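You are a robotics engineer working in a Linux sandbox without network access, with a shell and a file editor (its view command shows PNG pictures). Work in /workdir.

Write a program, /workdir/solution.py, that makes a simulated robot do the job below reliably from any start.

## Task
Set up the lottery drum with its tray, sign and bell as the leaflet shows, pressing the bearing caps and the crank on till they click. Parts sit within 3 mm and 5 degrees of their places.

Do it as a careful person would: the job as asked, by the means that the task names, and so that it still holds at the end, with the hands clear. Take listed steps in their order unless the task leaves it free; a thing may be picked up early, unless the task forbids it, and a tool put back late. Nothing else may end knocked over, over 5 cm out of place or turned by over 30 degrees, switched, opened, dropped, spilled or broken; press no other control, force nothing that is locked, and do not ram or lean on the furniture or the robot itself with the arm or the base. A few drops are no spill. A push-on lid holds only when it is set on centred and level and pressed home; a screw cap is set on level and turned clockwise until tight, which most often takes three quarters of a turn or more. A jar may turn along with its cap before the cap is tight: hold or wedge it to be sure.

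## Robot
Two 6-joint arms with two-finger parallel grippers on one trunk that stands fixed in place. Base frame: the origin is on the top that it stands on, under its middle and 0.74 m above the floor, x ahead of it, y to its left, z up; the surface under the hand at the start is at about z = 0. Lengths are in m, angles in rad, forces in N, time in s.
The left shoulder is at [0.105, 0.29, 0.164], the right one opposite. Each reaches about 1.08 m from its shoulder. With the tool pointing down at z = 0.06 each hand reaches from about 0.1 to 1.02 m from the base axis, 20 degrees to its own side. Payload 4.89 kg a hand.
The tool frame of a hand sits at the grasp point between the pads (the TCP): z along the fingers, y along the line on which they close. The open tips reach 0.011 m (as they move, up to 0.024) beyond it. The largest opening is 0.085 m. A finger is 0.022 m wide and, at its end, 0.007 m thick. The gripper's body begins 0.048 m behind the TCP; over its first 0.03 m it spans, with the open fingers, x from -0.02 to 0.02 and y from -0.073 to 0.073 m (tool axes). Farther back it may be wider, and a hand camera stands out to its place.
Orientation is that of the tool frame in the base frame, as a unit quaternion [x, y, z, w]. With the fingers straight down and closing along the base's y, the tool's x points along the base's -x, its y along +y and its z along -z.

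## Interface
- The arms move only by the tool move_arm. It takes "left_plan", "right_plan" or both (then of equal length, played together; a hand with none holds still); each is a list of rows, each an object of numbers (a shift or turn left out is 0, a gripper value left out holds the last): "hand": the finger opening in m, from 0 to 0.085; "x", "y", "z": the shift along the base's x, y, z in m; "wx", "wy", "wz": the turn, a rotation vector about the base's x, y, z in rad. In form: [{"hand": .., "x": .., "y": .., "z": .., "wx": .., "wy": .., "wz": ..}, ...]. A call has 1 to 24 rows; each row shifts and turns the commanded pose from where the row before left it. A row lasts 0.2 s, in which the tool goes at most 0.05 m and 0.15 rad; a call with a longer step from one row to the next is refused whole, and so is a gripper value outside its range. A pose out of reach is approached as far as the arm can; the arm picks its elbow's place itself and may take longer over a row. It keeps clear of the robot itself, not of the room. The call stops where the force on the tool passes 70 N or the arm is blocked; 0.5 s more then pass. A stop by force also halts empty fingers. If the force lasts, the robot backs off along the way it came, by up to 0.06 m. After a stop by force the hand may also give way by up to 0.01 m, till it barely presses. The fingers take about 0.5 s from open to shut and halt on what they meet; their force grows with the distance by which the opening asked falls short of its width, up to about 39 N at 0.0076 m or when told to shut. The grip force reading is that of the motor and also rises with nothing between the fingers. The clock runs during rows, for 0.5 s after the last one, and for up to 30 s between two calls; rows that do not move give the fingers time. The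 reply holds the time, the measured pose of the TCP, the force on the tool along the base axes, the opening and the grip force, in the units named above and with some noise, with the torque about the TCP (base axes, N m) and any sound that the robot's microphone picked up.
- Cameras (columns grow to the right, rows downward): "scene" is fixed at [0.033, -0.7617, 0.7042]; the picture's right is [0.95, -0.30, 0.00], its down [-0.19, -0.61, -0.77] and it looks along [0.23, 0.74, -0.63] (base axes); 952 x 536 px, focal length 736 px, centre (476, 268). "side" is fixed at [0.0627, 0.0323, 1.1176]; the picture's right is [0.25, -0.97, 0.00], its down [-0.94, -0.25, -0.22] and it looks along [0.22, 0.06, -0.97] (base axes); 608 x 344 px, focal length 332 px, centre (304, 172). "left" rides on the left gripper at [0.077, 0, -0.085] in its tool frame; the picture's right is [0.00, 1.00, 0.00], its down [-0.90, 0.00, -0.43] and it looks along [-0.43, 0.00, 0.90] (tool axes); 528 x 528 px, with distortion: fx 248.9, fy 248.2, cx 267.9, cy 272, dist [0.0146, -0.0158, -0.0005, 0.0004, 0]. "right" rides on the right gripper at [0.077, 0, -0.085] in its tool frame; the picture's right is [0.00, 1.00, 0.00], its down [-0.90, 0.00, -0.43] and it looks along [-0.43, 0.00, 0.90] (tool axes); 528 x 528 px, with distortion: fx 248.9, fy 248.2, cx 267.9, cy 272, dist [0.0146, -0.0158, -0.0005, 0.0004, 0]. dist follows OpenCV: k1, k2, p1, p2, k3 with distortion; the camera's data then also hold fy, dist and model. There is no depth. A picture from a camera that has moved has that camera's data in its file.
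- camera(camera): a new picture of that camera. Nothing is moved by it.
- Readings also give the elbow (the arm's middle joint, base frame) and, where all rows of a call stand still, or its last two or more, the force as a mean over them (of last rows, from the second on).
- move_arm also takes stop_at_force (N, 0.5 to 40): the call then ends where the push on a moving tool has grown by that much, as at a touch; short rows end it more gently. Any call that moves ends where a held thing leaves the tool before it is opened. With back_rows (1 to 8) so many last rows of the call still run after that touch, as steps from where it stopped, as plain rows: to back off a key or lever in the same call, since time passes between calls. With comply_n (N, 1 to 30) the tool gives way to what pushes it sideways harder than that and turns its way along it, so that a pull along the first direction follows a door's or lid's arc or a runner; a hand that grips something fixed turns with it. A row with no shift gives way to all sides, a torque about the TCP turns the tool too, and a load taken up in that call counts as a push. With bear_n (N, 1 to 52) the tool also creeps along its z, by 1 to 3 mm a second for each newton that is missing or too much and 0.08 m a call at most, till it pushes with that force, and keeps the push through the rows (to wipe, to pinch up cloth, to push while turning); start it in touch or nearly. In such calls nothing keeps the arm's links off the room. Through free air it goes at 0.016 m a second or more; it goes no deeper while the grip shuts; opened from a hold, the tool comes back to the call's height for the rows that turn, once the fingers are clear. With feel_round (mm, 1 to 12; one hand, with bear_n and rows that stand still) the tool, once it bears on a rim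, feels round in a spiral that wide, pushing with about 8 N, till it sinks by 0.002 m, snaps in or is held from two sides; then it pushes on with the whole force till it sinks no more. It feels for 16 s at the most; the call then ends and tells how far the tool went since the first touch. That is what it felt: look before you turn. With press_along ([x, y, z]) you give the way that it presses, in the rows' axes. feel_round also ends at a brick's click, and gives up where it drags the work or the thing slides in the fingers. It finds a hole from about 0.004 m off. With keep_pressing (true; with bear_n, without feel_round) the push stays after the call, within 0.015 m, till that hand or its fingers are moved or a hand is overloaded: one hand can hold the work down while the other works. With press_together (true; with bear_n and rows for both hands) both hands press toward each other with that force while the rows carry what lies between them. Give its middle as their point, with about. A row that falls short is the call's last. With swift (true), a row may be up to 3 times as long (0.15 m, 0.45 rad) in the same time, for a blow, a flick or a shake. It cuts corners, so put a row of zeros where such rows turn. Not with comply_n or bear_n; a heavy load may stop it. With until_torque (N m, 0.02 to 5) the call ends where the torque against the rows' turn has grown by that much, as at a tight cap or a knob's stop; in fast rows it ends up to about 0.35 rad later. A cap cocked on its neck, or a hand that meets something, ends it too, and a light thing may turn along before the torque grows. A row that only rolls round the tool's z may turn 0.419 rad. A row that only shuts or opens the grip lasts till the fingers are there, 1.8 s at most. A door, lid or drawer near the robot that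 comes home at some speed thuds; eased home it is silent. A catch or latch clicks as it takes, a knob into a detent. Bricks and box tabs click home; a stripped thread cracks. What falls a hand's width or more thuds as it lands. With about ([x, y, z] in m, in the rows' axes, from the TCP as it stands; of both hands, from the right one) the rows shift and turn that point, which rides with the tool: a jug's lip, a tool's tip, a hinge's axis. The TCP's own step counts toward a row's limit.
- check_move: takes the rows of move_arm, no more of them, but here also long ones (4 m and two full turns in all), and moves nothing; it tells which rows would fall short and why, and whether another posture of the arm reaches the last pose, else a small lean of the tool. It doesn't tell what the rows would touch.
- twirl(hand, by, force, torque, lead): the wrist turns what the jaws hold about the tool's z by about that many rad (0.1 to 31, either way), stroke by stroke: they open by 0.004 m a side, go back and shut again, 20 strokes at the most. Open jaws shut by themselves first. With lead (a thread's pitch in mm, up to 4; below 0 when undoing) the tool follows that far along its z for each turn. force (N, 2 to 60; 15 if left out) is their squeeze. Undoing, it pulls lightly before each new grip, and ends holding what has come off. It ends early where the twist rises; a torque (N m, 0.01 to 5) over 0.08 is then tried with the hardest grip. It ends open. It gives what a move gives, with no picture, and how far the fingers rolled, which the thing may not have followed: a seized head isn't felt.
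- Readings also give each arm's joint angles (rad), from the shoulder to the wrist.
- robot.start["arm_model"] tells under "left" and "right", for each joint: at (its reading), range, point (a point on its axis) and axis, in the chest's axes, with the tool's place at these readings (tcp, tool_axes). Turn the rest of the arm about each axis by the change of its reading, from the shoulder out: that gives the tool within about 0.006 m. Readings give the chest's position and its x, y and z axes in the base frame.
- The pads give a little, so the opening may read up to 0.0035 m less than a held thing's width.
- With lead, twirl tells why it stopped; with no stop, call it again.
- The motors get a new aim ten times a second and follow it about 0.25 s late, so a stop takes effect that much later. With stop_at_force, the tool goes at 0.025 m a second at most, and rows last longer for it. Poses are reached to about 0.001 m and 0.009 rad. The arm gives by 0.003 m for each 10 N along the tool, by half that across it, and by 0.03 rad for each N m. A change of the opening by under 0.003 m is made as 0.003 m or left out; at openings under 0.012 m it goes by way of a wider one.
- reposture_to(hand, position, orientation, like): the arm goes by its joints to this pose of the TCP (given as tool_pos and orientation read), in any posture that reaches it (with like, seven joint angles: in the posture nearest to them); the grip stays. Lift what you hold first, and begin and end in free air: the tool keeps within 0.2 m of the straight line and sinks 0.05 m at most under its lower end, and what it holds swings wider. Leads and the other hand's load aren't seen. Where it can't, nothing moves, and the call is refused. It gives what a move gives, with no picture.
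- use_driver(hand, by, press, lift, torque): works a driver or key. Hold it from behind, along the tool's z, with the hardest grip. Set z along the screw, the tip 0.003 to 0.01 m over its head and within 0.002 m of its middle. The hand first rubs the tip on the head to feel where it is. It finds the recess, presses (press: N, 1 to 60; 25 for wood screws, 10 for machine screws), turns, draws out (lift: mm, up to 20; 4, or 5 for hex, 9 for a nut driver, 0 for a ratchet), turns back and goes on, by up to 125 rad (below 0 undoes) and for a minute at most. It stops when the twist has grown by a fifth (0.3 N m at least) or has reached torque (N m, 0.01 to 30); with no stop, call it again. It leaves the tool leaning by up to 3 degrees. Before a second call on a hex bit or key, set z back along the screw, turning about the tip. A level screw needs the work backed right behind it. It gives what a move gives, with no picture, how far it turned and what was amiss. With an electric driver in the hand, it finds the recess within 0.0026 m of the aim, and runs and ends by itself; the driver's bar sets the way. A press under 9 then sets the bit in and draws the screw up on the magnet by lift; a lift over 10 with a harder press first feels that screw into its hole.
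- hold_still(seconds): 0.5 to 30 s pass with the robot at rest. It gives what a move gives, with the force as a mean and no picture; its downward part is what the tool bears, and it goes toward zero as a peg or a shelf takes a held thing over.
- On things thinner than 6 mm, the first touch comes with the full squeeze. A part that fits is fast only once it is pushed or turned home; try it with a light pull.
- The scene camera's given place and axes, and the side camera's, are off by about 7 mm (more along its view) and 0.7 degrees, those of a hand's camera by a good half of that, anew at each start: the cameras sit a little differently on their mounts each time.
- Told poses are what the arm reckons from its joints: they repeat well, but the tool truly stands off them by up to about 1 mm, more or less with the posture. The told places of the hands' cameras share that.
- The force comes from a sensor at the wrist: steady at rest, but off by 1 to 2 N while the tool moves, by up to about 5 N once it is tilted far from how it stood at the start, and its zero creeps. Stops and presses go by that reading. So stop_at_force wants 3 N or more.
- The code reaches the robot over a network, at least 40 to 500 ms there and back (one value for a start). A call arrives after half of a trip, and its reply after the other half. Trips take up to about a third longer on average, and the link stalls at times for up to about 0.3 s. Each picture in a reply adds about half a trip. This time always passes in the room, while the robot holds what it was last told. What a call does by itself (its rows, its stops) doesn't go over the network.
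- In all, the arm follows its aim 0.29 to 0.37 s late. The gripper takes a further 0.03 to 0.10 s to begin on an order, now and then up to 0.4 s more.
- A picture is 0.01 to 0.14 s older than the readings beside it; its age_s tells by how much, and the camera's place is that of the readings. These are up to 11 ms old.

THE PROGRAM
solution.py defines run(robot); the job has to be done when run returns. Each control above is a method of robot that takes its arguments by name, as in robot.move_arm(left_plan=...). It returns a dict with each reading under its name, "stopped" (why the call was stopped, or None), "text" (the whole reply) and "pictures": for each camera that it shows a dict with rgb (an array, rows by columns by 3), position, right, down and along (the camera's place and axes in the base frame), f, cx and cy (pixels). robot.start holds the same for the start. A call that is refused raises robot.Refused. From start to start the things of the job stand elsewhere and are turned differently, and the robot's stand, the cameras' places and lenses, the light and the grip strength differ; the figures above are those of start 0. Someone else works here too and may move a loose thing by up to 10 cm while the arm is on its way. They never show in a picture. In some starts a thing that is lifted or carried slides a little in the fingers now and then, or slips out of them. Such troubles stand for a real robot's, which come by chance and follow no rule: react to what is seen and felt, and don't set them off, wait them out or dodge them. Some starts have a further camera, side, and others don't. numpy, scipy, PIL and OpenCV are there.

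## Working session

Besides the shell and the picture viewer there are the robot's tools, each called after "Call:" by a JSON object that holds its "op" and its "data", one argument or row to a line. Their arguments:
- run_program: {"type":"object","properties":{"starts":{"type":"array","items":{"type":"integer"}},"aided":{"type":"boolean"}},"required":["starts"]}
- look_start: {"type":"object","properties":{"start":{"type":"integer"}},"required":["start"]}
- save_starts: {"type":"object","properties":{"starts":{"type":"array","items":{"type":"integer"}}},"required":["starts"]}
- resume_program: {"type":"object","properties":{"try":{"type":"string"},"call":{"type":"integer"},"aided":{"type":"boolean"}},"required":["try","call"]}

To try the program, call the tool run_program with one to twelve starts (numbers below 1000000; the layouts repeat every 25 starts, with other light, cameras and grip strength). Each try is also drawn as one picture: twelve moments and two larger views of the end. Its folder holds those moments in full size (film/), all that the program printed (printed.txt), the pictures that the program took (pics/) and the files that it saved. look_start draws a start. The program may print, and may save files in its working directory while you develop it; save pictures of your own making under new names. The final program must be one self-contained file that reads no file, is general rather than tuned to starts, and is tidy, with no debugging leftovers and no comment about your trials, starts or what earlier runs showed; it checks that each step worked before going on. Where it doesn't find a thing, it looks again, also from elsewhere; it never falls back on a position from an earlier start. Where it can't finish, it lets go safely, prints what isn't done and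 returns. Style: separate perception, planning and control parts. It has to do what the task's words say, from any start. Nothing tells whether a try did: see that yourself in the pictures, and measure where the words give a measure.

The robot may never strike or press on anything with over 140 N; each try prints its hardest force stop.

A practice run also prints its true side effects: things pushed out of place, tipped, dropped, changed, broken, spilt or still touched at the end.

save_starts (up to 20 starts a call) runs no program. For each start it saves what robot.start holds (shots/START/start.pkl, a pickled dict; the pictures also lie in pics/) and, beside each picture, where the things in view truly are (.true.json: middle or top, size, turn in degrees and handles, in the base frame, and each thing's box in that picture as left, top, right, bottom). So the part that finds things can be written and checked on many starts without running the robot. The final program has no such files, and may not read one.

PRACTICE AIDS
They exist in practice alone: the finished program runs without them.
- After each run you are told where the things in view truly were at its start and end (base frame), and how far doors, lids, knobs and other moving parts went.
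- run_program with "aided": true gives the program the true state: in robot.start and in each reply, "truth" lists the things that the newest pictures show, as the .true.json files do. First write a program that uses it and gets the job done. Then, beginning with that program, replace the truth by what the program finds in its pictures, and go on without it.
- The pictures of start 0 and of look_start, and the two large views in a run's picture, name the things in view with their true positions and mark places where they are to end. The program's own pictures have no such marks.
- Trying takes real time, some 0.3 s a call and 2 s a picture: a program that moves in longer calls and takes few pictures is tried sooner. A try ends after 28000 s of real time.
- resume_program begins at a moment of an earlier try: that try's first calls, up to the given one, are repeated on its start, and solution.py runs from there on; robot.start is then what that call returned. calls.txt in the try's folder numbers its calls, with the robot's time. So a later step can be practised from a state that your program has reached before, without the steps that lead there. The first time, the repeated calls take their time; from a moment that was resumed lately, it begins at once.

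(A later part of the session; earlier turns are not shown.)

```bash
cd /workdir && cat src/h_*.py src/i_*.py
```

```text
HARDEST_PRESS = 52.0


def _ring(radius, count):
    return [radius * np.array([np.cos(angle), np.sin(angle)]) for angle in np.arange(count) * 2 * np.pi / count]


# Where a part is tried, aside from where its seat is seen: on the base's top, and across the axle.
PECKS = [offset for radius, count in ((1.0, 6), (1.9, 11), (2.9, 12)) for offset in _ring(0, 1) + _ring(radius * MM, count)]
CRANK_PECKS = np.array([(0, 0), (0, 2.5), (2.5, 0), (0, -2.5), (-2.5, 0), (0, 5), (2.5, 2.5), (-2.5, 2.5), (0, 7.5)]) * MM


def in_pads(tool, pose, grasp):
    """A part's pose in the tool's frame once the pads have centred and squared it."""
    error = inverse(pose @ grasp.tool) @ tool
    slide = np.r_[error[:3, 3], Rotation.from_matrix(error[:3, :3]).as_rotvec()] * (1, 0, 1, 0, 1, 0)
    return inverse(grasp.tool @ twist(slide))


class Fitter:
    """The skills of the job: to pick, to set down, to seat, to press and to turn.  Each checks its outcome."""

    def __init__(self, lookout):
        self.lookout, self.pilot, self.arms, self.scene = lookout, lookout.pilot, lookout.arms, lookout.scene

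    def _approach(self, hand, goal, opening=None):
        """Brings a hand down to a pose after a look from above.  Gives that view and one from the pose."""
        self.pilot.go_over(hand, goal, opening)
        views = [self.pilot.view(hand)]
        sunk = self._track(hand, views)
        self.lookout.review(views[0])
        self.pilot.come_down(hand, shift(z=sunk) @ goal)
        views.append(self.pilot.view(hand))
        self._track(hand, views)
        return views

    def _track(self, hand, views):
        """Follows up where a held part is in the fingers.  Tells how much lower it hangs than it did."""
        load = self.pilot.loads[hand]
        if load is None:
            return 0.0
        if self.arms.opening(hand) < 0.4 * load.grasp.width:
            raise Trouble("the hand lost its hold")
        pose = slid_in_hand(load.shape, load.gripped, views)
        self.pilot.loads[hand] = load._replace(pose=pose)
        return (self.arms.pose(hand) @ (load.pose - pose))[2, 3]

    def _leave(self, hand, opening):
        self.arms.set_fingers(hand, opening)
        self.arms.straight(hand, backed_off(self.arms.aim[hand], STAND_OFF), 0.01)

    def pick(self, name, carry):
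        arms, scene, hand, grasp = self.arms, self.scene, carry.hand, carry.grasp
        shape = kind_of(name).shape
        views = self._approach(hand, backed_off(scene.poses[name] @ grasp.tool, STAND_OFF), carry.opening)
        self.lookout.measure(name, views[1:])
        tool = scene.poses[name] @ grasp.tool
        try:
            if arms.feel(hand, backed_off(tool, 0.75 * STAND_OFF), 6, 0.005) or arms.feel(hand, tool, 6, 0.005):
                raise Trouble("the fingers met something on the way to it")
            arms.settle(hand, tool)
            held = in_pads(arms.pose(hand), scene.poses[name], grasp)
            if between_pads(shape, scene.poses[name], self.pilot.view(hand)) < 0.3:
                raise Trouble("it is not between the fingers")
            arms.set_fingers(hand, 0)
            if abs(arms.opening(hand) - grasp.width) > 4.5 * MM:
                raise Trouble("the fingers did not shut on it")
        except Trouble:
            scene.doubtful.add(name)
            self._leave(hand, carry.opening)
            raise
        self.pilot.loads[hand] = Load(shape, held, held, name, grasp, carry.target)
        scene.remove(name)
        if arms.feel(hand, shift(z=LIFT) @ arms.aim[hand], 15, 0.005):
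            raise Trouble("it did not lift freely")

    def note_drops(self):
        """Gives up the loads that are no longer between the fingers."""
        for hand, load in self.pilot.loads.items():
            if load:
                with contextlib.suppress(Trouble):
                    self.arms.rest(hand)
                if self.arms.opening(hand) < 0.4 * load.grasp.width:
                    print(f"The {load.name} slipped out of the {hand} hand.")
                    self.pilot.loads[hand] = None
                    self.scene.add(load.name, shift(*self.arms.pose(hand)[:2, 3]) @ kind_of(load.name).rests[0])
                    self.scene.doubtful.add(load.name)

    def _let_go(self, hand, pose, holder=None):
        load = self.pilot.loads[hand]
        self.pilot.loads[hand] = None
        self.scene.add(load.name, pose, holder)
        self._leave(hand, release_opening(load.grasp))

    def set_down(self, hand, stop):
        """Sets the held part down on the table."""
        arms, loads = self.arms, self.pilot.loads
        self._approach(hand, shift(z=0.025) @ stop @ inverse(loads[hand].pose))
        tool = stop @ inverse(loads[hand].pose)
        if not arms.feel(hand, shift(z=0.012) @ tool, 4) and not arms.feel(hand, shift(z=-0.012) @ tool, 4, 1.5 * MM):
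            raise Trouble("it did not come to rest on the table")
        self._let_go(hand, stop)

    def _tool_for(self, hand, relative, out=0.0):
        """The tool's pose with the held part at a pose on the base, or so far out of it."""
        load = self.pilot.loads[hand]
        return self.scene.poses["base"] @ shift(*out * STEPS[load.name].side) @ relative @ inverse(load.pose)

    def _short_of(self, hand, relative):
        """How far the held part has yet to slide to a pose on the base."""
        load = self.pilot.loads[hand]
        now = inverse(self.scene.poses["base"]) @ self.arms.pose(hand) @ load.pose
        return (now - relative)[:3, 3] @ STEPS[load.name].side

    def _line_up(self, hand, relative, out):
        """Takes the held part straight out so far from a pose on the base, and then exactly before that pose."""
        arms, load, tool = self.arms, self.pilot.loads[hand], self._tool_for(hand, relative, out)
        way = (out - self._short_of(hand, relative)) * self.scene.poses["base"][:3, :3] @ STEPS[load.name].side
        arms.play({hand: rows_to(arms.aim[hand], shift(*way) @ arms.aim[hand], 0.005) + [tool] * 2})
        arms.settle(hand, tool, load.pose[:3, 3])

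    def _peck(self, hand, relative, out):
        """Lowers the held part toward a pose on the base from so far over it.  Tells how far over it it lands."""
        self._line_up(hand, relative, out)
        landed = self.arms.feel(hand, shift(z=-out - 0.01) @ self.arms.aim[hand], 6, 1.2 * MM)
        return self._short_of(hand, relative) if landed else -np.inf

    def _slide_in(self, hand, relative):
        """Lowers the held part into its seat.  Where it lands on the rim, it is lifted and tried a little aside."""
        entry, landings = STEPS[self.pilot.loads[hand].name].entry, []
        self.arms.feel(hand, self._tool_for(hand, relative, entry + 3 * MM), 5, 0.005)
        out = self._short_of(hand, relative) + 1.5 * MM
        for offset in PECKS:
            landings.append(self._peck(hand, shift(*offset) @ relative, out))
            if not -7 * MM < landings[-1] < entry + 0.015:
                break
            if landings[-1] < np.clip(max(landings) - 0.75 * entry, min(0.3 * entry, 3 * MM), 0.012):
                return
            out = min(landings) + entry + 2 * MM
        self._line_up(hand, relative, out + 0.012)
        raise Trouble("it did not go into its seat")

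    def seat(self, hand, target):
        """Lowers the held part into its place on the base and lets go."""
        name, relative = self.pilot.loads[hand].name, inverse(self.scene.poses["base"]) @ target
        hover = self._tool_for(hand, relative, 0.11 if name == "drum" else STEPS[name].entry + 0.025)
        self.lookout.measure("base", self._approach(hand, hover))
        self._slide_in(hand, relative)
        self._let_go(hand, self.scene.poses["base"] @ relative, "base")

    def press_cap(self, name):
        """Presses a seated cap down with the shut fingertips, harder and harder, until it clicks."""
        arms, clicks, lift = self.arms, self.arms.clicks, 0.025
        poses, costs = cap_presses(self.scene.seat(name), np.sign(STEPS[name].seat[0, 3]))
        hand, over = self.pilot.go_to_best(HANDS, [shift(z=lift) @ pose for pose in poses], costs, 0.0, 2 * MM)
        touched = arms.feel(hand, shift(z=-lift - 6 * MM) @ over, 5, 2 * MM)
        seated = touched and arms.pose(hand)[2, 3] < over[2, 3] - lift + 4 * MM
        for force in np.linspace(16, HARDEST_PRESS, 5) if seated else []:
            if arms.clicks == clicks:
                arms.bear(hand, -Z, force)
        arms.nudge({hand: 0.05 * Z}, 5)
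        if arms.clicks == clicks:
            self.scene.doubtful.add(name)
            raise Trouble("it did not click" if seated else "it does not sit on its post")

    def _push_on(self, hand, relative, stand):
        """Pushes the held crank along the axle against the other hand, the harder the farther on it is.

        Tells whether it went home; if not, it is drawn off again.
        """
        arms, helper, clicks, entry = self.arms, OTHER[hand], self.arms.clicks, STEPS["crank"].entry
        side, zeros = self.scene.poses["base"][:3, 0], {each: arms.force(each) for each in HANDS}

        def left():
            return self._short_of(hand, relative) + (stand - arms.pose(helper))[:3, 3] @ side

        for _ in range(45):
            push = (arms.force(hand) - zeros[hand]) @ side
            if arms.clicks > clicks or push > np.interp(left(), (4 * MM, 11 * MM), (HARDEST_PRESS, 10)) or left() < -7 * MM:
                break
            arms.creep(hand, -1.3 * MM * side, zeros[hand], stand)
        home = arms.clicks > clicks or (push > HARDEST_PRESS and left() < 2 * MM)
        arms.unload(zeros)
        for _ in range(0 if home else 16):
            if left() < entry + 2 * MM:
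                arms.creep(hand, 2 * MM * side, zeros[hand], stand)
        return home

    def press_crank(self, hand, target, backing):
        """Presses the held crank onto the axle until it clicks, while the other hand backs the axle's far end."""
        arms, scene, helper, entry = self.arms, self.scene, OTHER[hand], STEPS["crank"].entry
        relative, behind = inverse(scene.poses["base"]) @ target, inverse(scene.poses["base"]) @ backing
        views = self._approach(helper, scene.poses["base"] @ shift(-BACKING_GAP) @ behind, 0.0)
        views += self._approach(hand, self._tool_for(hand, relative, entry + 0.008))
        self.lookout.measure("base", views)
        stand = scene.poses["base"] @ behind
        try:
            if arms.feel(helper, stand, 4, 2 * MM):
                if gap(stand, arms.pose(helper))[0] > 3 * MM:
                    raise Trouble("the hand behind the axle met something")
                stand = arms.pose(helper)
            for offset in CRANK_PECKS:
                arms.settle(helper, stand)
                self._line_up(hand, shift(0, *offset) @ relative, entry + 4 * MM)
                if self._push_on(hand, relative, stand):
                    break
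            else:
                self._line_up(hand, relative, entry + 0.008)
                raise Trouble("it did not click")
        finally:
            arms.nudge({helper: -BACKING_GAP * scene.poses["base"][:3, 0]}, 2)
        self._let_go(hand, scene.poses["base"] @ relative, "drum")

    def turn_drum(self, goal, span, tolerance):
        """Turns the mounted drum by its faces to an angle, from within a span of where it was."""
        arms, scene, opening = self.arms, self.scene, DRUM_GRIP.width * MM + RELEASE_GAP
        for _ in range(5):
            missing = wrap(goal - self.lookout.drum_roll(span))
            if abs(missing) < tolerance:
                return
            stroke = plan_stroke(self.pilot.spaces(*scene.group("drum")), scene.seat("drum"), missing)
            if stroke is None:
                return
            hand, span = stroke.hand, 45 * DEG if "crank" in scene.group("drum") else 20 * DEG
            self.pilot.make_way(hand, *stroke.poses[::6])
            self._approach(hand, backed_off(stroke.poses[0], 0.05), opening)
            try:
                if not arms.feel(hand, stroke.poses[0], 5, 0.005):
                    arms.settle(hand, stroke.poses[0])
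                    arms.set_fingers(hand, 0)
                    start = arms.pose(hand)
                    arms.play({hand: stroke.poses[1:]}, stop_at_force=20)
                    scene.move("drum", arms.pose(hand) @ inverse(start) @ scene.poses["drum"])
            finally:
                self._leave(hand, opening)

# =============================================================================
# The job
# =============================================================================

ATTEMPTS = 8
CRANK_ROLLS = np.array([90, -90, 70, -70, 110, -110]) * DEG


class Job:
    """Goes through the leaflet's steps in order, and tries a step anew when it has gone wrong."""

    def __init__(self, robot):
        self.arms, self.scene = Arms(robot), Scene()
        self.pilot = Pilot(self.arms, self.scene)
        self.lookout = Lookout(self.pilot)
        self.fitter = Fitter(self.lookout)
        self.clicked = set()

    def seated(self, name):
        return self.scene.holders.get(name) in ("base", "drum") and name not in self.scene.doubtful

    def done(self, name):
        return self.seated(name) and (name in self.clicked or not name.startswith("cap"))

    def holder(self, name):
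        return next((hand for hand, load in self.pilot.loads.items() if load and load.name == name), None)

    def stops(self, name):
        area = self.lookout.kit_area()._replace(reach=(0.2, 0.36))
        return free_stops(kind_of(name), grid_of(area, 0.02).reshape(-1, 3), self.pilot.obstacles(name) + [(ARM_FEET, SAME)])

    def pick(self, name, carry):
        with self.pilot.working_at(carry.hand, self.scene.poses[name] @ carry.grasp.tool):
            self.fitter.pick(name, carry)

    def put(self, skill, hand, target):
        with self.pilot.working_at(hand, target @ inverse(self.pilot.loads[hand].pose)):
            skill(hand, target)

    def put_aside(self, hand):
        load = self.pilot.loads[hand]
        for stops in self.stops(load.name):
            stop = plan_put(self.pilot.space(hand, alone=True), load, stops)
            if stop is not None:
                return self.put(self.fitter.set_down, hand, stop)
        raise Trouble(f"there is no place to set the {load.name} down")

    def lay_ready(self, name, targets, leads_on):
        """Gives a carry of a part to one of the targets.  Where there is none, the part is first set down elsewhere."""
        kind = kind_of(name)
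        for _ in range(3):
            spaces, pose = self.pilot.spaces(name), self.scene.poses[name]
            carry = plan_carry(spaces, kind, pose, targets, leads_on)
            if carry:
                return carry
            relay = plan_relay(spaces, kind, pose, targets, self.stops(name), leads_on)
            if relay is None:
                break
            self.pick(name, relay)
            self.put(self.fitter.set_down, relay.hand, relay.target)
        self.scene.doubtful.add(name)
        self.pilot.leeway += 0.03
        raise Trouble("no hand can take it to its place")

    def fetch(self, name, targets, leads_on):
        """Gets a part into a hand that can take it to one of the targets.  Gives that hand and target."""
        for _ in range(3):
            if not self.holder(name):
                self.pick(name, self.lay_ready(name, targets, leads_on))
            hand = self.holder(name)
            target = plan_put(self.pilot.space(hand, alone=True), self.pilot.loads[hand], targets, leads_on)
            if target is not None:
                return hand, target
            self.put_aside(hand)
        raise Trouble("it does not lie right in the hand")

    def fit_part(self, name):
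        clicks = self.arms.clicks
        if not self.seated(name):
            targets = [self.scene.seat(name) @ twin for twin in kind_of(name).twins]
            hand, target = self.fetch(name, targets, lambda hand, target, tool: True)
            self.put(self.fitter.seat, hand, target)
            if not name.startswith("cap"):
                self.lookout.confirm(name, [self.pilot.view(hand)])
        if name.startswith("cap"):
            if self.arms.clicks == clicks:
                self.fitter.press_cap(name)
            self.clicked.add(name)

    def fit_crank(self):
        """The crank goes on with its arm about level, so the drum is first turned to match."""
        scene = self.scene

        def targets(rolls):
            return [scene.seat("crank") @ turn(roll * X) for roll in rolls]

        def backing(hand, target, tool):
            base, spaces = scene.poses["base"], self.pilot.spaces("crank")
            return plan_backing(spaces[hand], backings(spaces[OTHER[hand]], base), base, target, tool)

        def backed(*way):
            return backing(*way) is not None

        rolls = CRANK_ROLLS
        if not self.holder("crank"):
            carry = self.lay_ready("crank", targets(rolls), backed)
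            self.fitter.turn_drum(rotation_between(SAME, inverse(scene.seat("crank")) @ carry.target)[0], 20 * DEG, 7 * DEG)
        if np.abs(rolls - scene.roll_of("drum")).min() < 10 * DEG:
            rolls = [scene.roll_of("drum")]
        hand, target = self.fetch("crank", targets(rolls), backed)
        stand = backing(hand, target, target @ inverse(self.pilot.loads[hand].pose))
        with self.pilot.working_at(OTHER[hand], stand):
            self.fitter.press_crank(hand, target, stand)
        swing = -0.5 * scene.roll_of("crank")  # the crank's weight turns the drum part of the way back
        scene.move("drum", scene.poses["drum"] @ turn(swing * X))

    def level_drum(self):
        """Turns the drum until its hatch is on top, as the leaflet shows it, and sees that the crank is on."""
        self.fitter.turn_drum(0.0, 50 * DEG, 2.5 * DEG)
        self.lookout.confirm("crank", [self.pilot.view(hand) for hand in HANDS])

    def inspect(self):
        """Looks whether the loose parts still sit in their places."""
        views = self.lookout.views_of("base", 2)
        self.lookout.measure("base", views)
        for name in ("tray", "sign", "bell"):
            if self.seated(name):
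                self.lookout.confirm(name, views)
        self.fitter.turn_drum(0.0, 20 * DEG, 3.5 * DEG)

    def persist(self, title, action):
        """Tries an action until it works.  A part that will not go to its place is set down and gripped anew."""
        for attempt in range(ATTEMPTS):
            try:
                self.fitter.note_drops()
                self.lookout.clear_doubts()
                if attempt % 3 == 2 and self.holder(title):
                    self.put_aside(self.holder(title))
                return action()
            except Trouble as trouble:
                print(f"{title}: {trouble}.")
        if not self.done(title):
            raise Trouble(f"gave up on the {title}")

    def do_step(self, name):
        source = "rack" if name in RACK_PLACES else name
        if source not in self.scene.poses and not self.holder(name):
            self.lookout.find(source)
        if name != "crank":
            self.fit_part(name)
        elif not self.seated(name):
            self.fit_crank()
        if name == "crank":
            self.level_drum()

    def assemble(self):
        self.lookout.survey()
        for _ in range(3):
            for name in STEPS:
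                if not self.done(name):
                    self.persist(name, functools.partial(self.do_step, name))
            self.persist("last look", self.inspect)
            if all(map(self.done, STEPS)):
                return

    def withdraw(self):
        """Sets down what is still held and takes both hands clear."""
        self.fitter.note_drops()
        for hand in HANDS:
            with contextlib.suppress(Trouble):
                if self.pilot.loads[hand]:
                    self.put_aside(hand)
        for hand in 2 * sorted(HANDS, key=lambda hand: self.arms.pose(hand)[2, 3]):
            with contextlib.suppress(Trouble):
                self.pilot.park(hand)


def run(robot):
    job = Job(robot)
    try:
        job.assemble()
    except Trouble as trouble:
        print(f"Stopped: {trouble}.")
    job.withdraw()
    missing = [name for name in STEPS if not job.done(name)]
    print(f"Not done: {', '.join(missing)}." if missing else "The lottery drum is set up.")
```

```bash
cd /workdir && cat tmp/tumble.py; cat tmp/dropdev.py tmp/t65.py tmp/rdev.py tmp/par.sh; cat exp/drops.py exp/trace.py
```

```text
import copy
LEANING = np.array([6 * MM] * 3 + [8 * DEG] * 3)
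TUMBLES = [(tilt * np.cos(a), tilt * np.sin(a), 0) for tilt in range(0, 181, 30) for a in np.arange(12) * 30 * DEG]

def headings(rests, twins, step):
    poses, alike = [], np.zeros((0, 9))
    for rest, angle in itertools.product(rests, np.arange(0, 2 * np.pi - step / 2, step)):
        pose = turn(angle * Z) @ rest
        if not np.any(alike @ pose[:3, :3].ravel() > 1 + 2 * np.cos(0.8 * step)):
            poses.append(pose)
            alike = np.vstack([alike] + [(pose @ twin)[:3, :3].ravel() for twin in twins])
    return poses

def without(view, shape, others):
    colours = set(shape.skin_colours) | {None}
    colours |= {"wood", "card"} if colours & {"wood", "card"} else set()
    view.open(np.zeros((1,2)))
    v = copy.copy(view); blocked = view._blocked.astype(np.uint8)
    for other, pose in others:
        for solid in other.solids:
            if solid.colour in colours and solid.colour:
                hull = cv2.convexHull(np.rint(view.project(place(pose, solid.corners))).astype(np.int32))
                cv2.fillConvexPoly(blocked, hull, 1)
                cv2.polylines(blocked, [hull], True, 1, 3)
    v._blocked = blocked > 0
    return v

def lattice(step, *counts):
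    return step * np.array(list(itertools.product(*(range(-n, n + 1) for n in counts))), float)

def placed(shape, pose, views, shifts):
    contrasts = _contrasts(shape, pose, views, shifts)
    return contrasts.max(), shift(*shifts[contrasts.argmax()]) @ pose

def search_tumbled(kind, views, point, others, keep=10, step=30):
    shape = kind.shape
    masked = [without(v, shape, others) for v in views]
    size = shape.radius / 6
    shifts = np.vstack([lattice(size, 3, 3, 0) + (point[0], point[1], level) for level in (0, 0.02)])
    guesses = sorted([placed(shape, pose, masked, shifts) for pose in headings(_resting(shape, *TUMBLES), kind.twins, step * DEG)], key=first, reverse=True)
    found = []
    for guess in guesses[:keep]:
        for angle in np.array([14, 14, 7, 7]) * DEG:
            pose = guess[1]
            guess = max([guess] + [placed(shape, turn(angle * way, place(pose, shape.centre)) @ pose, masked, lattice(0.4 * angle * shape.radius, 1, 1, 1)) for way in (0*X, X, -X, Y, -Y, Z, -Z)], key=first)
        pose = fit(shape, guess[1], views, others, LEANING)
        found.append((likeness(shape, pose, views, others)[0], pose))
    return sorted(found, key=first, reverse=True)

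def coverage(shape, rotations, centres, views):
    picked = np.flatnonzero(np.isin(shape.skin_colours, list(COLOURS)))
    picked = picked[::max(1, len(picked) // 200)]
    names = shape.skin_colours[picked]
    points = (shape.skin[picked] - shape.centre) @ rotations.transpose(0, 2, 1) + centres[:, None]
    normals, total = shape.skin_normals[picked] @ rotations.transpose(0, 2, 1), 0.0
    for view in views:
        pixels = view.project(points)
        weights = np.maximum((normals * unit(view.eye - points)).sum(axis=2), 0) * view.open(pixels)
        for name in set(names):
            total = total + ((view.read(view.colour(name), pixels[:, names == name]) - LEVEL) * weights[:, names == name]).sum(axis=1)
    return total / len(picked) + 10 * np.minimum(points[..., 2].min(axis=1), 0)
LEVEL=0.35
def search_tumbled(kind, views, point, others):
    shape, random = kind.shape, np.random.default_rng(0)
    masked = [without(v, shape, others) for v in views]
    rotations = Rotation.random(400, random_state=0).as_matrix()
    centres = np.tile(point, (len(rotations), 1))
    scores = coverage(shape, rotations, centres, masked)
    for count, step in zip(np.geomspace(400, 16, 40).astype(int), np.geomspace(0.25, 0.02, 40)):
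        kept = []
        for k in np.argsort(-scores):
            if len(kept) < count and not np.any((rotations[kept] * rotations[k]).sum(axis=(1, 2)) > 1 + 2 * np.cos(15 * DEG)):
                kept.append(k)
        rotations, centres, scores = rotations[kept], centres[kept], scores[kept]
        parents = np.arange(800) % len(kept)
        turned_ = Rotation.from_rotvec(random.normal(size=(800, 3)) * step * random.uniform(size=(800,1))).as_matrix() @ rotations[parents]
        moved = centres[parents] + random.normal(size=(800, 3)) * step * shape.radius * random.uniform(size=(800,1))
        new = coverage(shape, turned_, moved, masked)
        for k in np.argsort(new):
            if new[k] > scores[parents[k]]:
                rotations[parents[k]], centres[parents[k]], scores[parents[k]] = turned_[k], moved[k], new[k]
    found = []
    for rotation, centre in zip(rotations, centres):
        pose = fit(shape, frame(rotation, centre) @ shift(*-shape.centre), views, others, LEANING, reaches=(5, 4, 2.5))
        found.append((likeness(shape, pose, views, others)[0], pose))
    return sorted(found, key=first, reverse=True)
exec(open('/workdir/tmp/rdev.py').read())
import sys
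np.set_printoptions(precision=2,suppress=True,linewidth=200)
def cases(s,r=21):
    R=Run(r,s); D=pickle.load(open(R.d+'/drops.pkl','rb'))
    f='/workdir/tmp/lostposes%d.pkl'%s; known=pickle.load(open(f,'rb')) if os.path.exists(f) else {}; earlier=[]
    for d in D['drops']:
        wide=[R.view(n) for n in d['wide']]; close=[R.view(n) for n in d['close']]; sc=wide[0].scene; sc.walls=D['walls']
        for k in earlier:
            if k in known and k in sc.poses: sc.poses[k]=known[k]
        tr=[t for v in close for t in v.l['truth'] if t['name']==d['truth']['name'] and np.linalg.norm(np.subtract(t['centre'],d['truth']['centre']))<0.04]
        earlier.append(d['name'])
        yield d['name'],sc,wide,close,min(tr[::-1],key=lambda t:round(np.linalg.norm(np.subtract(t['centre'],d['truth']['centre']))/0.05)) if tr else d['truth'],d
exec(open('/workdir/tmp/dropdev.py').read()); exec(open('/workdir/tmp/tumble.py').read())
AX={'drum':0,'crank':0}
for s in map(int,sys.argv[1:]):
    res={}; ims=[]; rng=np.random.default_rng(s)
    for name,sc,wide,close,t,d in cases(s):
        for k in res: 
            if k in sc.poses: sc.poses[k]=res[k]
        kind=kind_of(name); sh=kind.shape; O=sc.bodies(name)+[(MAST,SAME),(ARM_FEET,SAME)]; c=np.array(t['centre']); t0=time.time()
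        f=search_tumbled(kind,close,c+rng.uniform(-.25,.25,3)*sh.radius,O); a,P=f[0]; res[name]=P
        tilt=np.arccos(P[2,AX.get(name,2)])/DEG; e=(place(P,sh.centre)-c)*1000
        bad=np.linalg.norm(e)>4 or min(abs(tilt-t['tilt']),abs(180-tilt-t['tilt']) if name[:3] in("dru","cra","cap","tra","sig") else 999)>6
        print(s,name,'%.2f'%a,e.round(0),'tilt %.0f/%.0f'%(tilt,t['tilt']),'n same %d'%sum(b>a-0.05 for b,_ in f),'%.0fs'%(time.time()-t0),'BAD' if bad else '')
    pickle.dump(res,open('/workdir/tmp/lostposes%d.pkl'%s,'wb'))
exec(open('/workdir/tmp/pdev.py').read())
for f in 'e_planning f_control g_lookout h_fitter i_job'.split(): exec(compile(open(f'/workdir/src/{f}.py').read(),f,'exec'))
import os
def rundir(r,s=None): return glob.glob('/workdir/runs/%03d_start%s'%(r,'*' if s is None else s))[0]
class Run:
    def __init__(s,r,st=None):
        s.d=rundir(r,st); s.L=pickle.load(open(s.d+'/views.pkl','rb')); s.files={}
        for h in HANDS:
            fs=sorted(glob.glob(s.d+'/pics/*_%s.json'%h),key=lambda f:int(os.path.basename(f).split('_')[0])); ks=[k for k in s.L if k[1]==h]
            if len(fs)!=len(ks): fs=fs[-len(ks):]
            s.files.update(zip(ks,fs))
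    def key(s,n): return next(k for k in s.L if k[0]==n)
    def view(s,n,mount=None):
        k=s.key(n) if not isinstance(n,tuple) else n; l=s.L[k]; f=s.files[k]; j=json.load(open(f)); j['rgb']=cv2.imread(f[:-5]+'.png')[...,::-1].copy()
        v=mkview(dict(read=l['read'],hand=k[1],pic=j,tag=k),{k[1]:l['mount'] if mount is None else mount}); v.l=l
        v.scene=Scene(); v.scene.poses=dict(l['poses']); v.scene.holders=dict(l['holders'])
        return v
def six(D): return np.r_[D[:3,3]*1000,Rotation.from_matrix(D[:3,:3]).as_rotvec()/DEG].round(1)
#!/bin/bash
# usage: par.sh script n...
s=$1; shift
printf '%s\n' "$@" | OMP_NUM_THREADS=1 xargs -P 2 -I{} sh -c "timeout 280 python $s {} > /workdir/tmp/par_{}.txt 2>&1 || echo {} TIMEOUT >> /workdir/tmp/par_{}.txt"
for n in "$@"; do cat /workdir/tmp/par_$n.txt; rm /workdir/tmp/par_$n.txt; done
# test harness: lets a part go somewhere on its route, to exercise the recovery
DROP={}   # name -> how many drops are left
class DG: rng=None
_follow=Arms.follow
def follow(s,hand,poses,rooms,opening=None):
    load=G.job.pilot.loads[hand]
    if load and DROP.get(load.name) and len(poses)>12 and traceback.extract_stack()[-4].name=='_approach':
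        DROP[load.name]-=1; u=DG.rng.uniform(0.03,1.0); k=max(2,int(u*len(poses)))
        play=s.play
        def last(plans,opening=None,**o):
            rows=plans[hand]
            if len(rows)>20: play({hand:rows[:-20]}); rows=rows[-20:]
            R=s._rows(hand,rows); R[max(len(R)-2,0)]['hand']=float(min(load.grasp.width+0.005,WIDEST)); s.reading=s.robot.move_arm(**{hand+'_plan':R+[{}]*3}); s.aim[hand]=rows[-1]
        s.play=last
        try: _follow(s,hand,poses[:k],rooms[:k])
        finally: del s.play
        say('INJECTED DROP',load.name,'at %.2f'%u,place(s.pose(hand)@load.pose,load.shape.centre).round(3))
        s.set_fingers(hand,0.0)
        raise Trouble('the hand lost its hold')
    return _follow(s,hand,poses,rooms,opening)
Arms.follow=follow
import pickle,time,traceback,os
np.set_printoptions(precision=2,suppress=True,linewidth=200)
NAMES={'lottery drum base':'base','drum post':'post','prize sign':'sign','post rack':'rack','ball tray':'tray','bearing cap':'cap','hand bell':'bell','lottery drum':'drum','drum crank':'crank','lottery drum leaflet':'leaflet'}
KNOWN={'text','pictures','truth','clock','chest position','chest axes'}|{h+'_'+k for h in HANDS for k in('tool_pos','orientation','wrist_force','moment','width','gripper_force','joint angles','elbow')}
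def six(D): return np.r_[D[:3,3]*1000,Rotation.from_matrix(D[:3,:3]).as_rotvec()/DEG].round(1)
def brief(r):
    return ' | '.join((a+': '+str(b))[:260] for a,b in r.items() if a not in KNOWN and b and 'joints allow' not in a and 'mean force' not in a and not a.startswith('stopped in')).replace("the force on the tool changed by as much as was asked; the commanded pose now lies on the row's line, as far along as the tool got",'force')
class G: limit=2400; n=0; clock=0; last=[]; job=None; depth=0; pics=0; t0=time.process_time()
def say(*a): print('%4d %4.0fs'%(G.n,G.clock)+' '*G.depth,*a)
class Spy:
    def __init__(s,robot): s.r=robot; s.start=robot.start; s.Refused=robot.Refused
    def __getattr__(s,k):
        f=getattr(s.r,k)
        def g(**kw):
            if G.clock>G.limit: raise RuntimeError('time limit')
            G.n+=1; r=f(**kw); G.clock=r.get('clock',G.clock)
            if k=='camera':
                G.pics+=1; G.last=[t for t in r.get('truth') or [] if isinstance(t,dict) and 'centre' in t]
            if k=='move_arm' and (r['stopped'] and not(kw.get('stop_at_force')==6 and 'as much as was asked' in r['stopped'] and len(kw.get('left_plan') or kw['right_plan'])>13) or r.get('heard') or 'bear_n' in kw):
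                say('  >',{a:b for a,b in kw.items() if 'plan' not in a and a!='press_along'},brief(r),*[np.array(r[h+'_wrist_force']) for h in HANDS if h+'_plan' in kw])
            return r
        return g
def truth(*kinds):
    sc=G.job.scene; B=inverse(sc.poses['base'])
    for t in G.last:
        if NAMES.get(t['name']) in kinds: say('  truth',NAMES[t['name']],(place(B,t['centre'])*1000).round(1),'yaw',round(wrap(t['yaw']*DEG-heading(sc.poses['base']))/DEG,1),'tilt',t['tilt'],t['foot_top_z'])
def arg(a):
    if isinstance(a,str): return a
    if isinstance(a,Carry): return '%s w%.0f/%.0f slant %.0f cost %.2f'%(a.hand,a.grasp.width*1e3,a.opening*1e3,slant(a.target@a.grasp.tool)/DEG,a.cost)
    if isinstance(a,np.ndarray): return str((a[:3,3] if a.ndim==2 else a).round(3))+(' %.0fdeg'%(heading(a)/DEG) if a.ndim==2 else '')
    if isinstance(a,(float,np.floating)): return '%.3f'%a
    return ''
def wrap_method(cls,name,before=True,after=None):
    f=getattr(cls,name)
    def g(s,*a,**k):
        if before: say(name,*filter(None,map(arg,a)))
        G.depth+=1
        try: r=f(s,*a,**k)
        except Trouble as e:
            say('! %s: %s'%(name,e)); raise
        finally: G.depth-=1
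        if after: after(s,r,*a)
        return r
    setattr(cls,name,g)
def wrap_func(name,after):
    f=globals()[name]
    def g(*a,**k):
        t=time.process_time(); r=f(*a,**k); after(r,time.process_time()-t,*a); return r
    globals()[name]=g
_measure=Lookout.measure
def measure(s,name,views):
    old=s.scene.poses[name]; shape=kind_of(name).shape
    try: _measure(s,name,views)
    finally:
        say('  measured',name,six(inverse(old)@s.scene.poses[name]),np.round(likeness(shape,s.scene.poses[name],views,s.around(name)),2))
        if name=='base': truth('base')
Lookout.measure=measure
wrap_method(Lookout,'find'); wrap_method(Lookout,'_closer',True,lambda s,r,*a: say('  closer %.2f'%r[0],arg(r[1])))
LOG={}
_view=Pilot.view
def view(s,hand,picture=None):
    v=_view(s,hand,picture); v.n=G.n
    LOG[G.n,hand]=dict(hand=hand,read={k:x for k,x in s.arms.reading.items() if k not in('pictures','truth','arm_model')},mount=s.mounts[hand].copy(),poses=dict(s.scene.poses),holders=dict(s.scene.holders),loads={h:l and (l.name,l.pose,l.gripped,tuple(l.grasp),l.target) for h,l in s.loads.items()},truth=G.last)
    return v
Pilot.view=view
wrap_method(Lookout,'_search',False,lambda s,r,name,views,area: say('  search',name,len(views),*['%.2f%s'%(a,arg(b)) for a,b in r[:4]]))
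wrap_method(Lookout,'look_at',False,lambda s,r,p,*a: say('  looked at',p.round(2),'from',r.eye.round(2)))
wrap_method(Lookout,'_calibrate',False,lambda s,r,h: say('  mount',h,six(s.pilot.mounts[h])))
_shows=Lookout.shows
def shows(s,name,views):
    r=_shows(s,name,views)
    if r<0.55 or s.scene.holders[name]: say('  shows',name,round(r,2),round(likeness(kind_of(name).shape,s.scene.poses[name],views,s.around(name))[1],2))
    if s.scene.holders[name]: truth(name.split()[0])
    return r
Lookout.shows=shows
wrap_method(Lookout,'drum_roll',False,lambda s,r,*a:(say('  drum roll',round(r/DEG,1)),truth('drum','crank')))
for m in 'pick set_down seat press_cap press_crank turn_drum'.split(): wrap_method(Fitter,m)
wrap_method(Pilot,'go_over',False); wrap_method(Pilot,'shun'); wrap_method(Pilot,'go_to_best',False)
_track=Fitter._track
def track(s,hand,views):
    t=time.process_time(); r=_track(s,hand,views); new=s.pilot.loads[hand]; T=s.arms.pose(hand)
    if new:
        c=place(T@new.pose,new.shape.centre)
        tr=[(((np.array(t['centre'])-c)*1000).round(1),t['tilt']) for t in G.last if NAMES.get(t['name'])==new.name.split()[0] and np.linalg.norm(c-t['centre'])<0.04]
        say('  slid',six(new.pose@inverse(new.gripped))[:3],'w %.1f'%(s.arms.opening(hand)*1e3),'truth-model',*tr,'%.1fs'%(time.process_time()-t))
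    return r
Fitter._track=track
wrap_func('between_pads',lambda r,t,*a: say('  between fingers %.2f'%r))
def inseat(s,hand):
    l=s.pilot.loads[hand]; return (place(inverse(s.scene.poses['base'])@s.arms.pose(hand)@l.pose,(0,0,0))-STEPS[l.name].seat[:3,3])*1000
def _pecked(s,r,hand,rel,out):
    l=s.pilot.loads[hand]; say('  peck',((rel-STEPS[l.name].seat)[:2,3]*1000).round(1),'-> %.1f'%(r*1000),inseat(s,hand).round(1)[:2],'F',(s.arms.force(hand)@s.scene.poses['base'][:3,:3]).round(1))
wrap_method(Fitter,'_peck',False,_pecked)
wrap_method(Fitter,'_slide_in',False)
wrap_method(Fitter,'_push_on',False,lambda s,r,*a: say('  home',r))
def _crept(s,r,hand,step,zero,stand):
    B=G.job.scene.poses['base'][:3,:3]
    say('  crept %.1f'%(step@B[:,0]*1000),inseat(G.job.fitter,hand).round(1),'F',((s.force(hand)-zero)@B).round(1),'helper',((s.pose(OTHER[hand])-stand)[:3,3]@B*1000).round(1),'w %.1f'%(s.opening(hand)*1e3))
wrap_method(Arms,'creep',False,_crept)
wrap_func('plan_carry',lambda r,t,*a: (r is None or t>3) and say('  plan_carry',r and arg(r),'%.1fs'%t))
wrap_func('plan_relay',lambda r,t,*a: say('  plan_relay',r and arg(r),'%.1fs'%t))
wrap_func('plan_stroke',lambda r,t,*a: say('  stroke',r and (r.hand,round(r.angle/DEG)),'%.1fs'%t))
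wrap_func('search_roll',lambda r,t,*a: say('  roll score %.2f %.1fs'%(r[0],t)))
def save(tag):
    j=G.job; sc=j.scene
    say('== checkpoint',tag,'cpu %.0f'%(time.process_time()-G.t0),'pics',G.pics)
    pickle.dump(dict(n=G.n,scene=vars(sc),mounts=j.pilot.mounts,aim=j.arms.aim,clicked=j.clicked,loads={h:l and (l.name,l.pose,l.gripped,tuple(l.grasp),l.target) for h,l in j.pilot.loads.items()}),open('%04d.pkl'%G.n,'wb'))
_persist=Job.persist
def persist(s,title,action):
    save('before '+title); return _persist(s,title,action)
Job.persist=persist
_init=Job.__init__
RESUME=None
def init(s,robot):
    _init(s,robot); G.job=s
    if RESUME:
        D=pickle.load(open(RESUME,'rb')); G.n=D['n']; vars(s.scene).update(D['scene']); s.pilot.mounts,s.arms.aim,s.clicked=D['mounts'],D['aim'],D['clicked']
        s.pilot.loads={h:l and Load(kind_of(l[0]).shape,l[1],l[2],l[0],Grasp(*l[3]),l[4]) for h,l in D['loads'].items()}; s.pilot.least_pans.clear()
        s.lookout.survey=lambda:None
Job.__init__=init
_run=run
def run(robot):
    try: _run(Spy(robot))
    except Exception: print(traceback.format_exc())
    pickle.dump(LOG,open('views.pkl','wb'))
    say('END cpu %.0f'%(time.process_time()-G.t0),'pics',G.pics)
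```

```bash
cd /workdir && ls runs | tr '\n' ' '; echo; grep -H "slipped\|lost its hold" runs/0{1,2}[0-9]*/printed.txt | grep -v "^runs/021" | head -30; for f in runs/01[5-9]*/printed.txt runs/020*/printed.txt; do echo -n "$f: "; grep -h "is set up\|Not done" $f | tr '\n' ' '; echo; done
```

```text
002_start1 003_start0 004_start0 005_start0 006_start25 006_start26 006_start27 006_start28 006_start29 006_start30 006_start31 006_start32 006_start33 006_start34 006_start35 006_start36 007_start0 008_start0 009_start0 010_start0 011_start0 012_start0 013_start0 014_start0 015_start0 016_start0 017_start0 018_start0 018_start1 018_start3 018_start4 019_start3 020_start50 020_start51 020_start52 020_start53 020_start57 020_start59 021_start75 021_start76 021_start77 021_start78 021_start79 021_start80 021_start81 021_start82 021_start83 021_start84 021_start85 021_start86 
runs/018_start1/printed.txt:The tray slipped out of the right hand.
runs/018_start1/printed.txt:The tray slipped out of the right hand.
runs/018_start3/printed.txt:The crank slipped out of the left hand.
runs/020_start52/printed.txt:1496 3026s   ! go_over: the hand lost its hold
runs/020_start52/printed.txt:1496 3026s  ! seat: the hand lost its hold
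runs/020_start52/printed.txt:bell: the hand lost its hold.
runs/020_start52/printed.txt:The bell slipped out of the right hand.
runs/020_start53/printed.txt:  57  124s   ! go_over: the hand lost its hold
runs/020_start53/printed.txt:  57  124s  ! seat: the hand lost its hold
runs/020_start53/printed.txt:post 1: the hand lost its hold.
runs/020_start53/printed.txt:The post 1 slipped out of the right hand.
runs/015_start0/printed.txt: 
runs/016_start0/printed.txt: Not done: post 1, post 2, tray, drum, cap 1, cap 2, crank, sign, bell. 
runs/017_start0/printed.txt: Not done: cap 1, cap 2, crank, sign, bell. 
runs/018_start0/printed.txt: Not done: cap 1, cap 2, crank, sign, bell. 
runs/018_start1/printed.txt: Not done: cap 1, cap 2, crank, sign, bell. 
runs/018_start3/printed.txt: Not done: crank, sign, bell. 
runs/018_start4/printed.txt: The lottery drum is set up. 
runs/019_start3/printed.txt: 
runs/020_start50/printed.txt: The lottery drum is set up. 
runs/020_start51/printed.txt: The lottery drum is set up. 
runs/020_start52/printed.txt: Not done: bell. 
runs/020_start53/printed.txt: Not done: post 1, post 2, tray, drum, cap 1, cap 2, crank, sign, bell. 
runs/020_start57/printed.txt: The lottery drum is set up. 
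runs/020_start59/printed.txt: The lottery drum is set up. 
```

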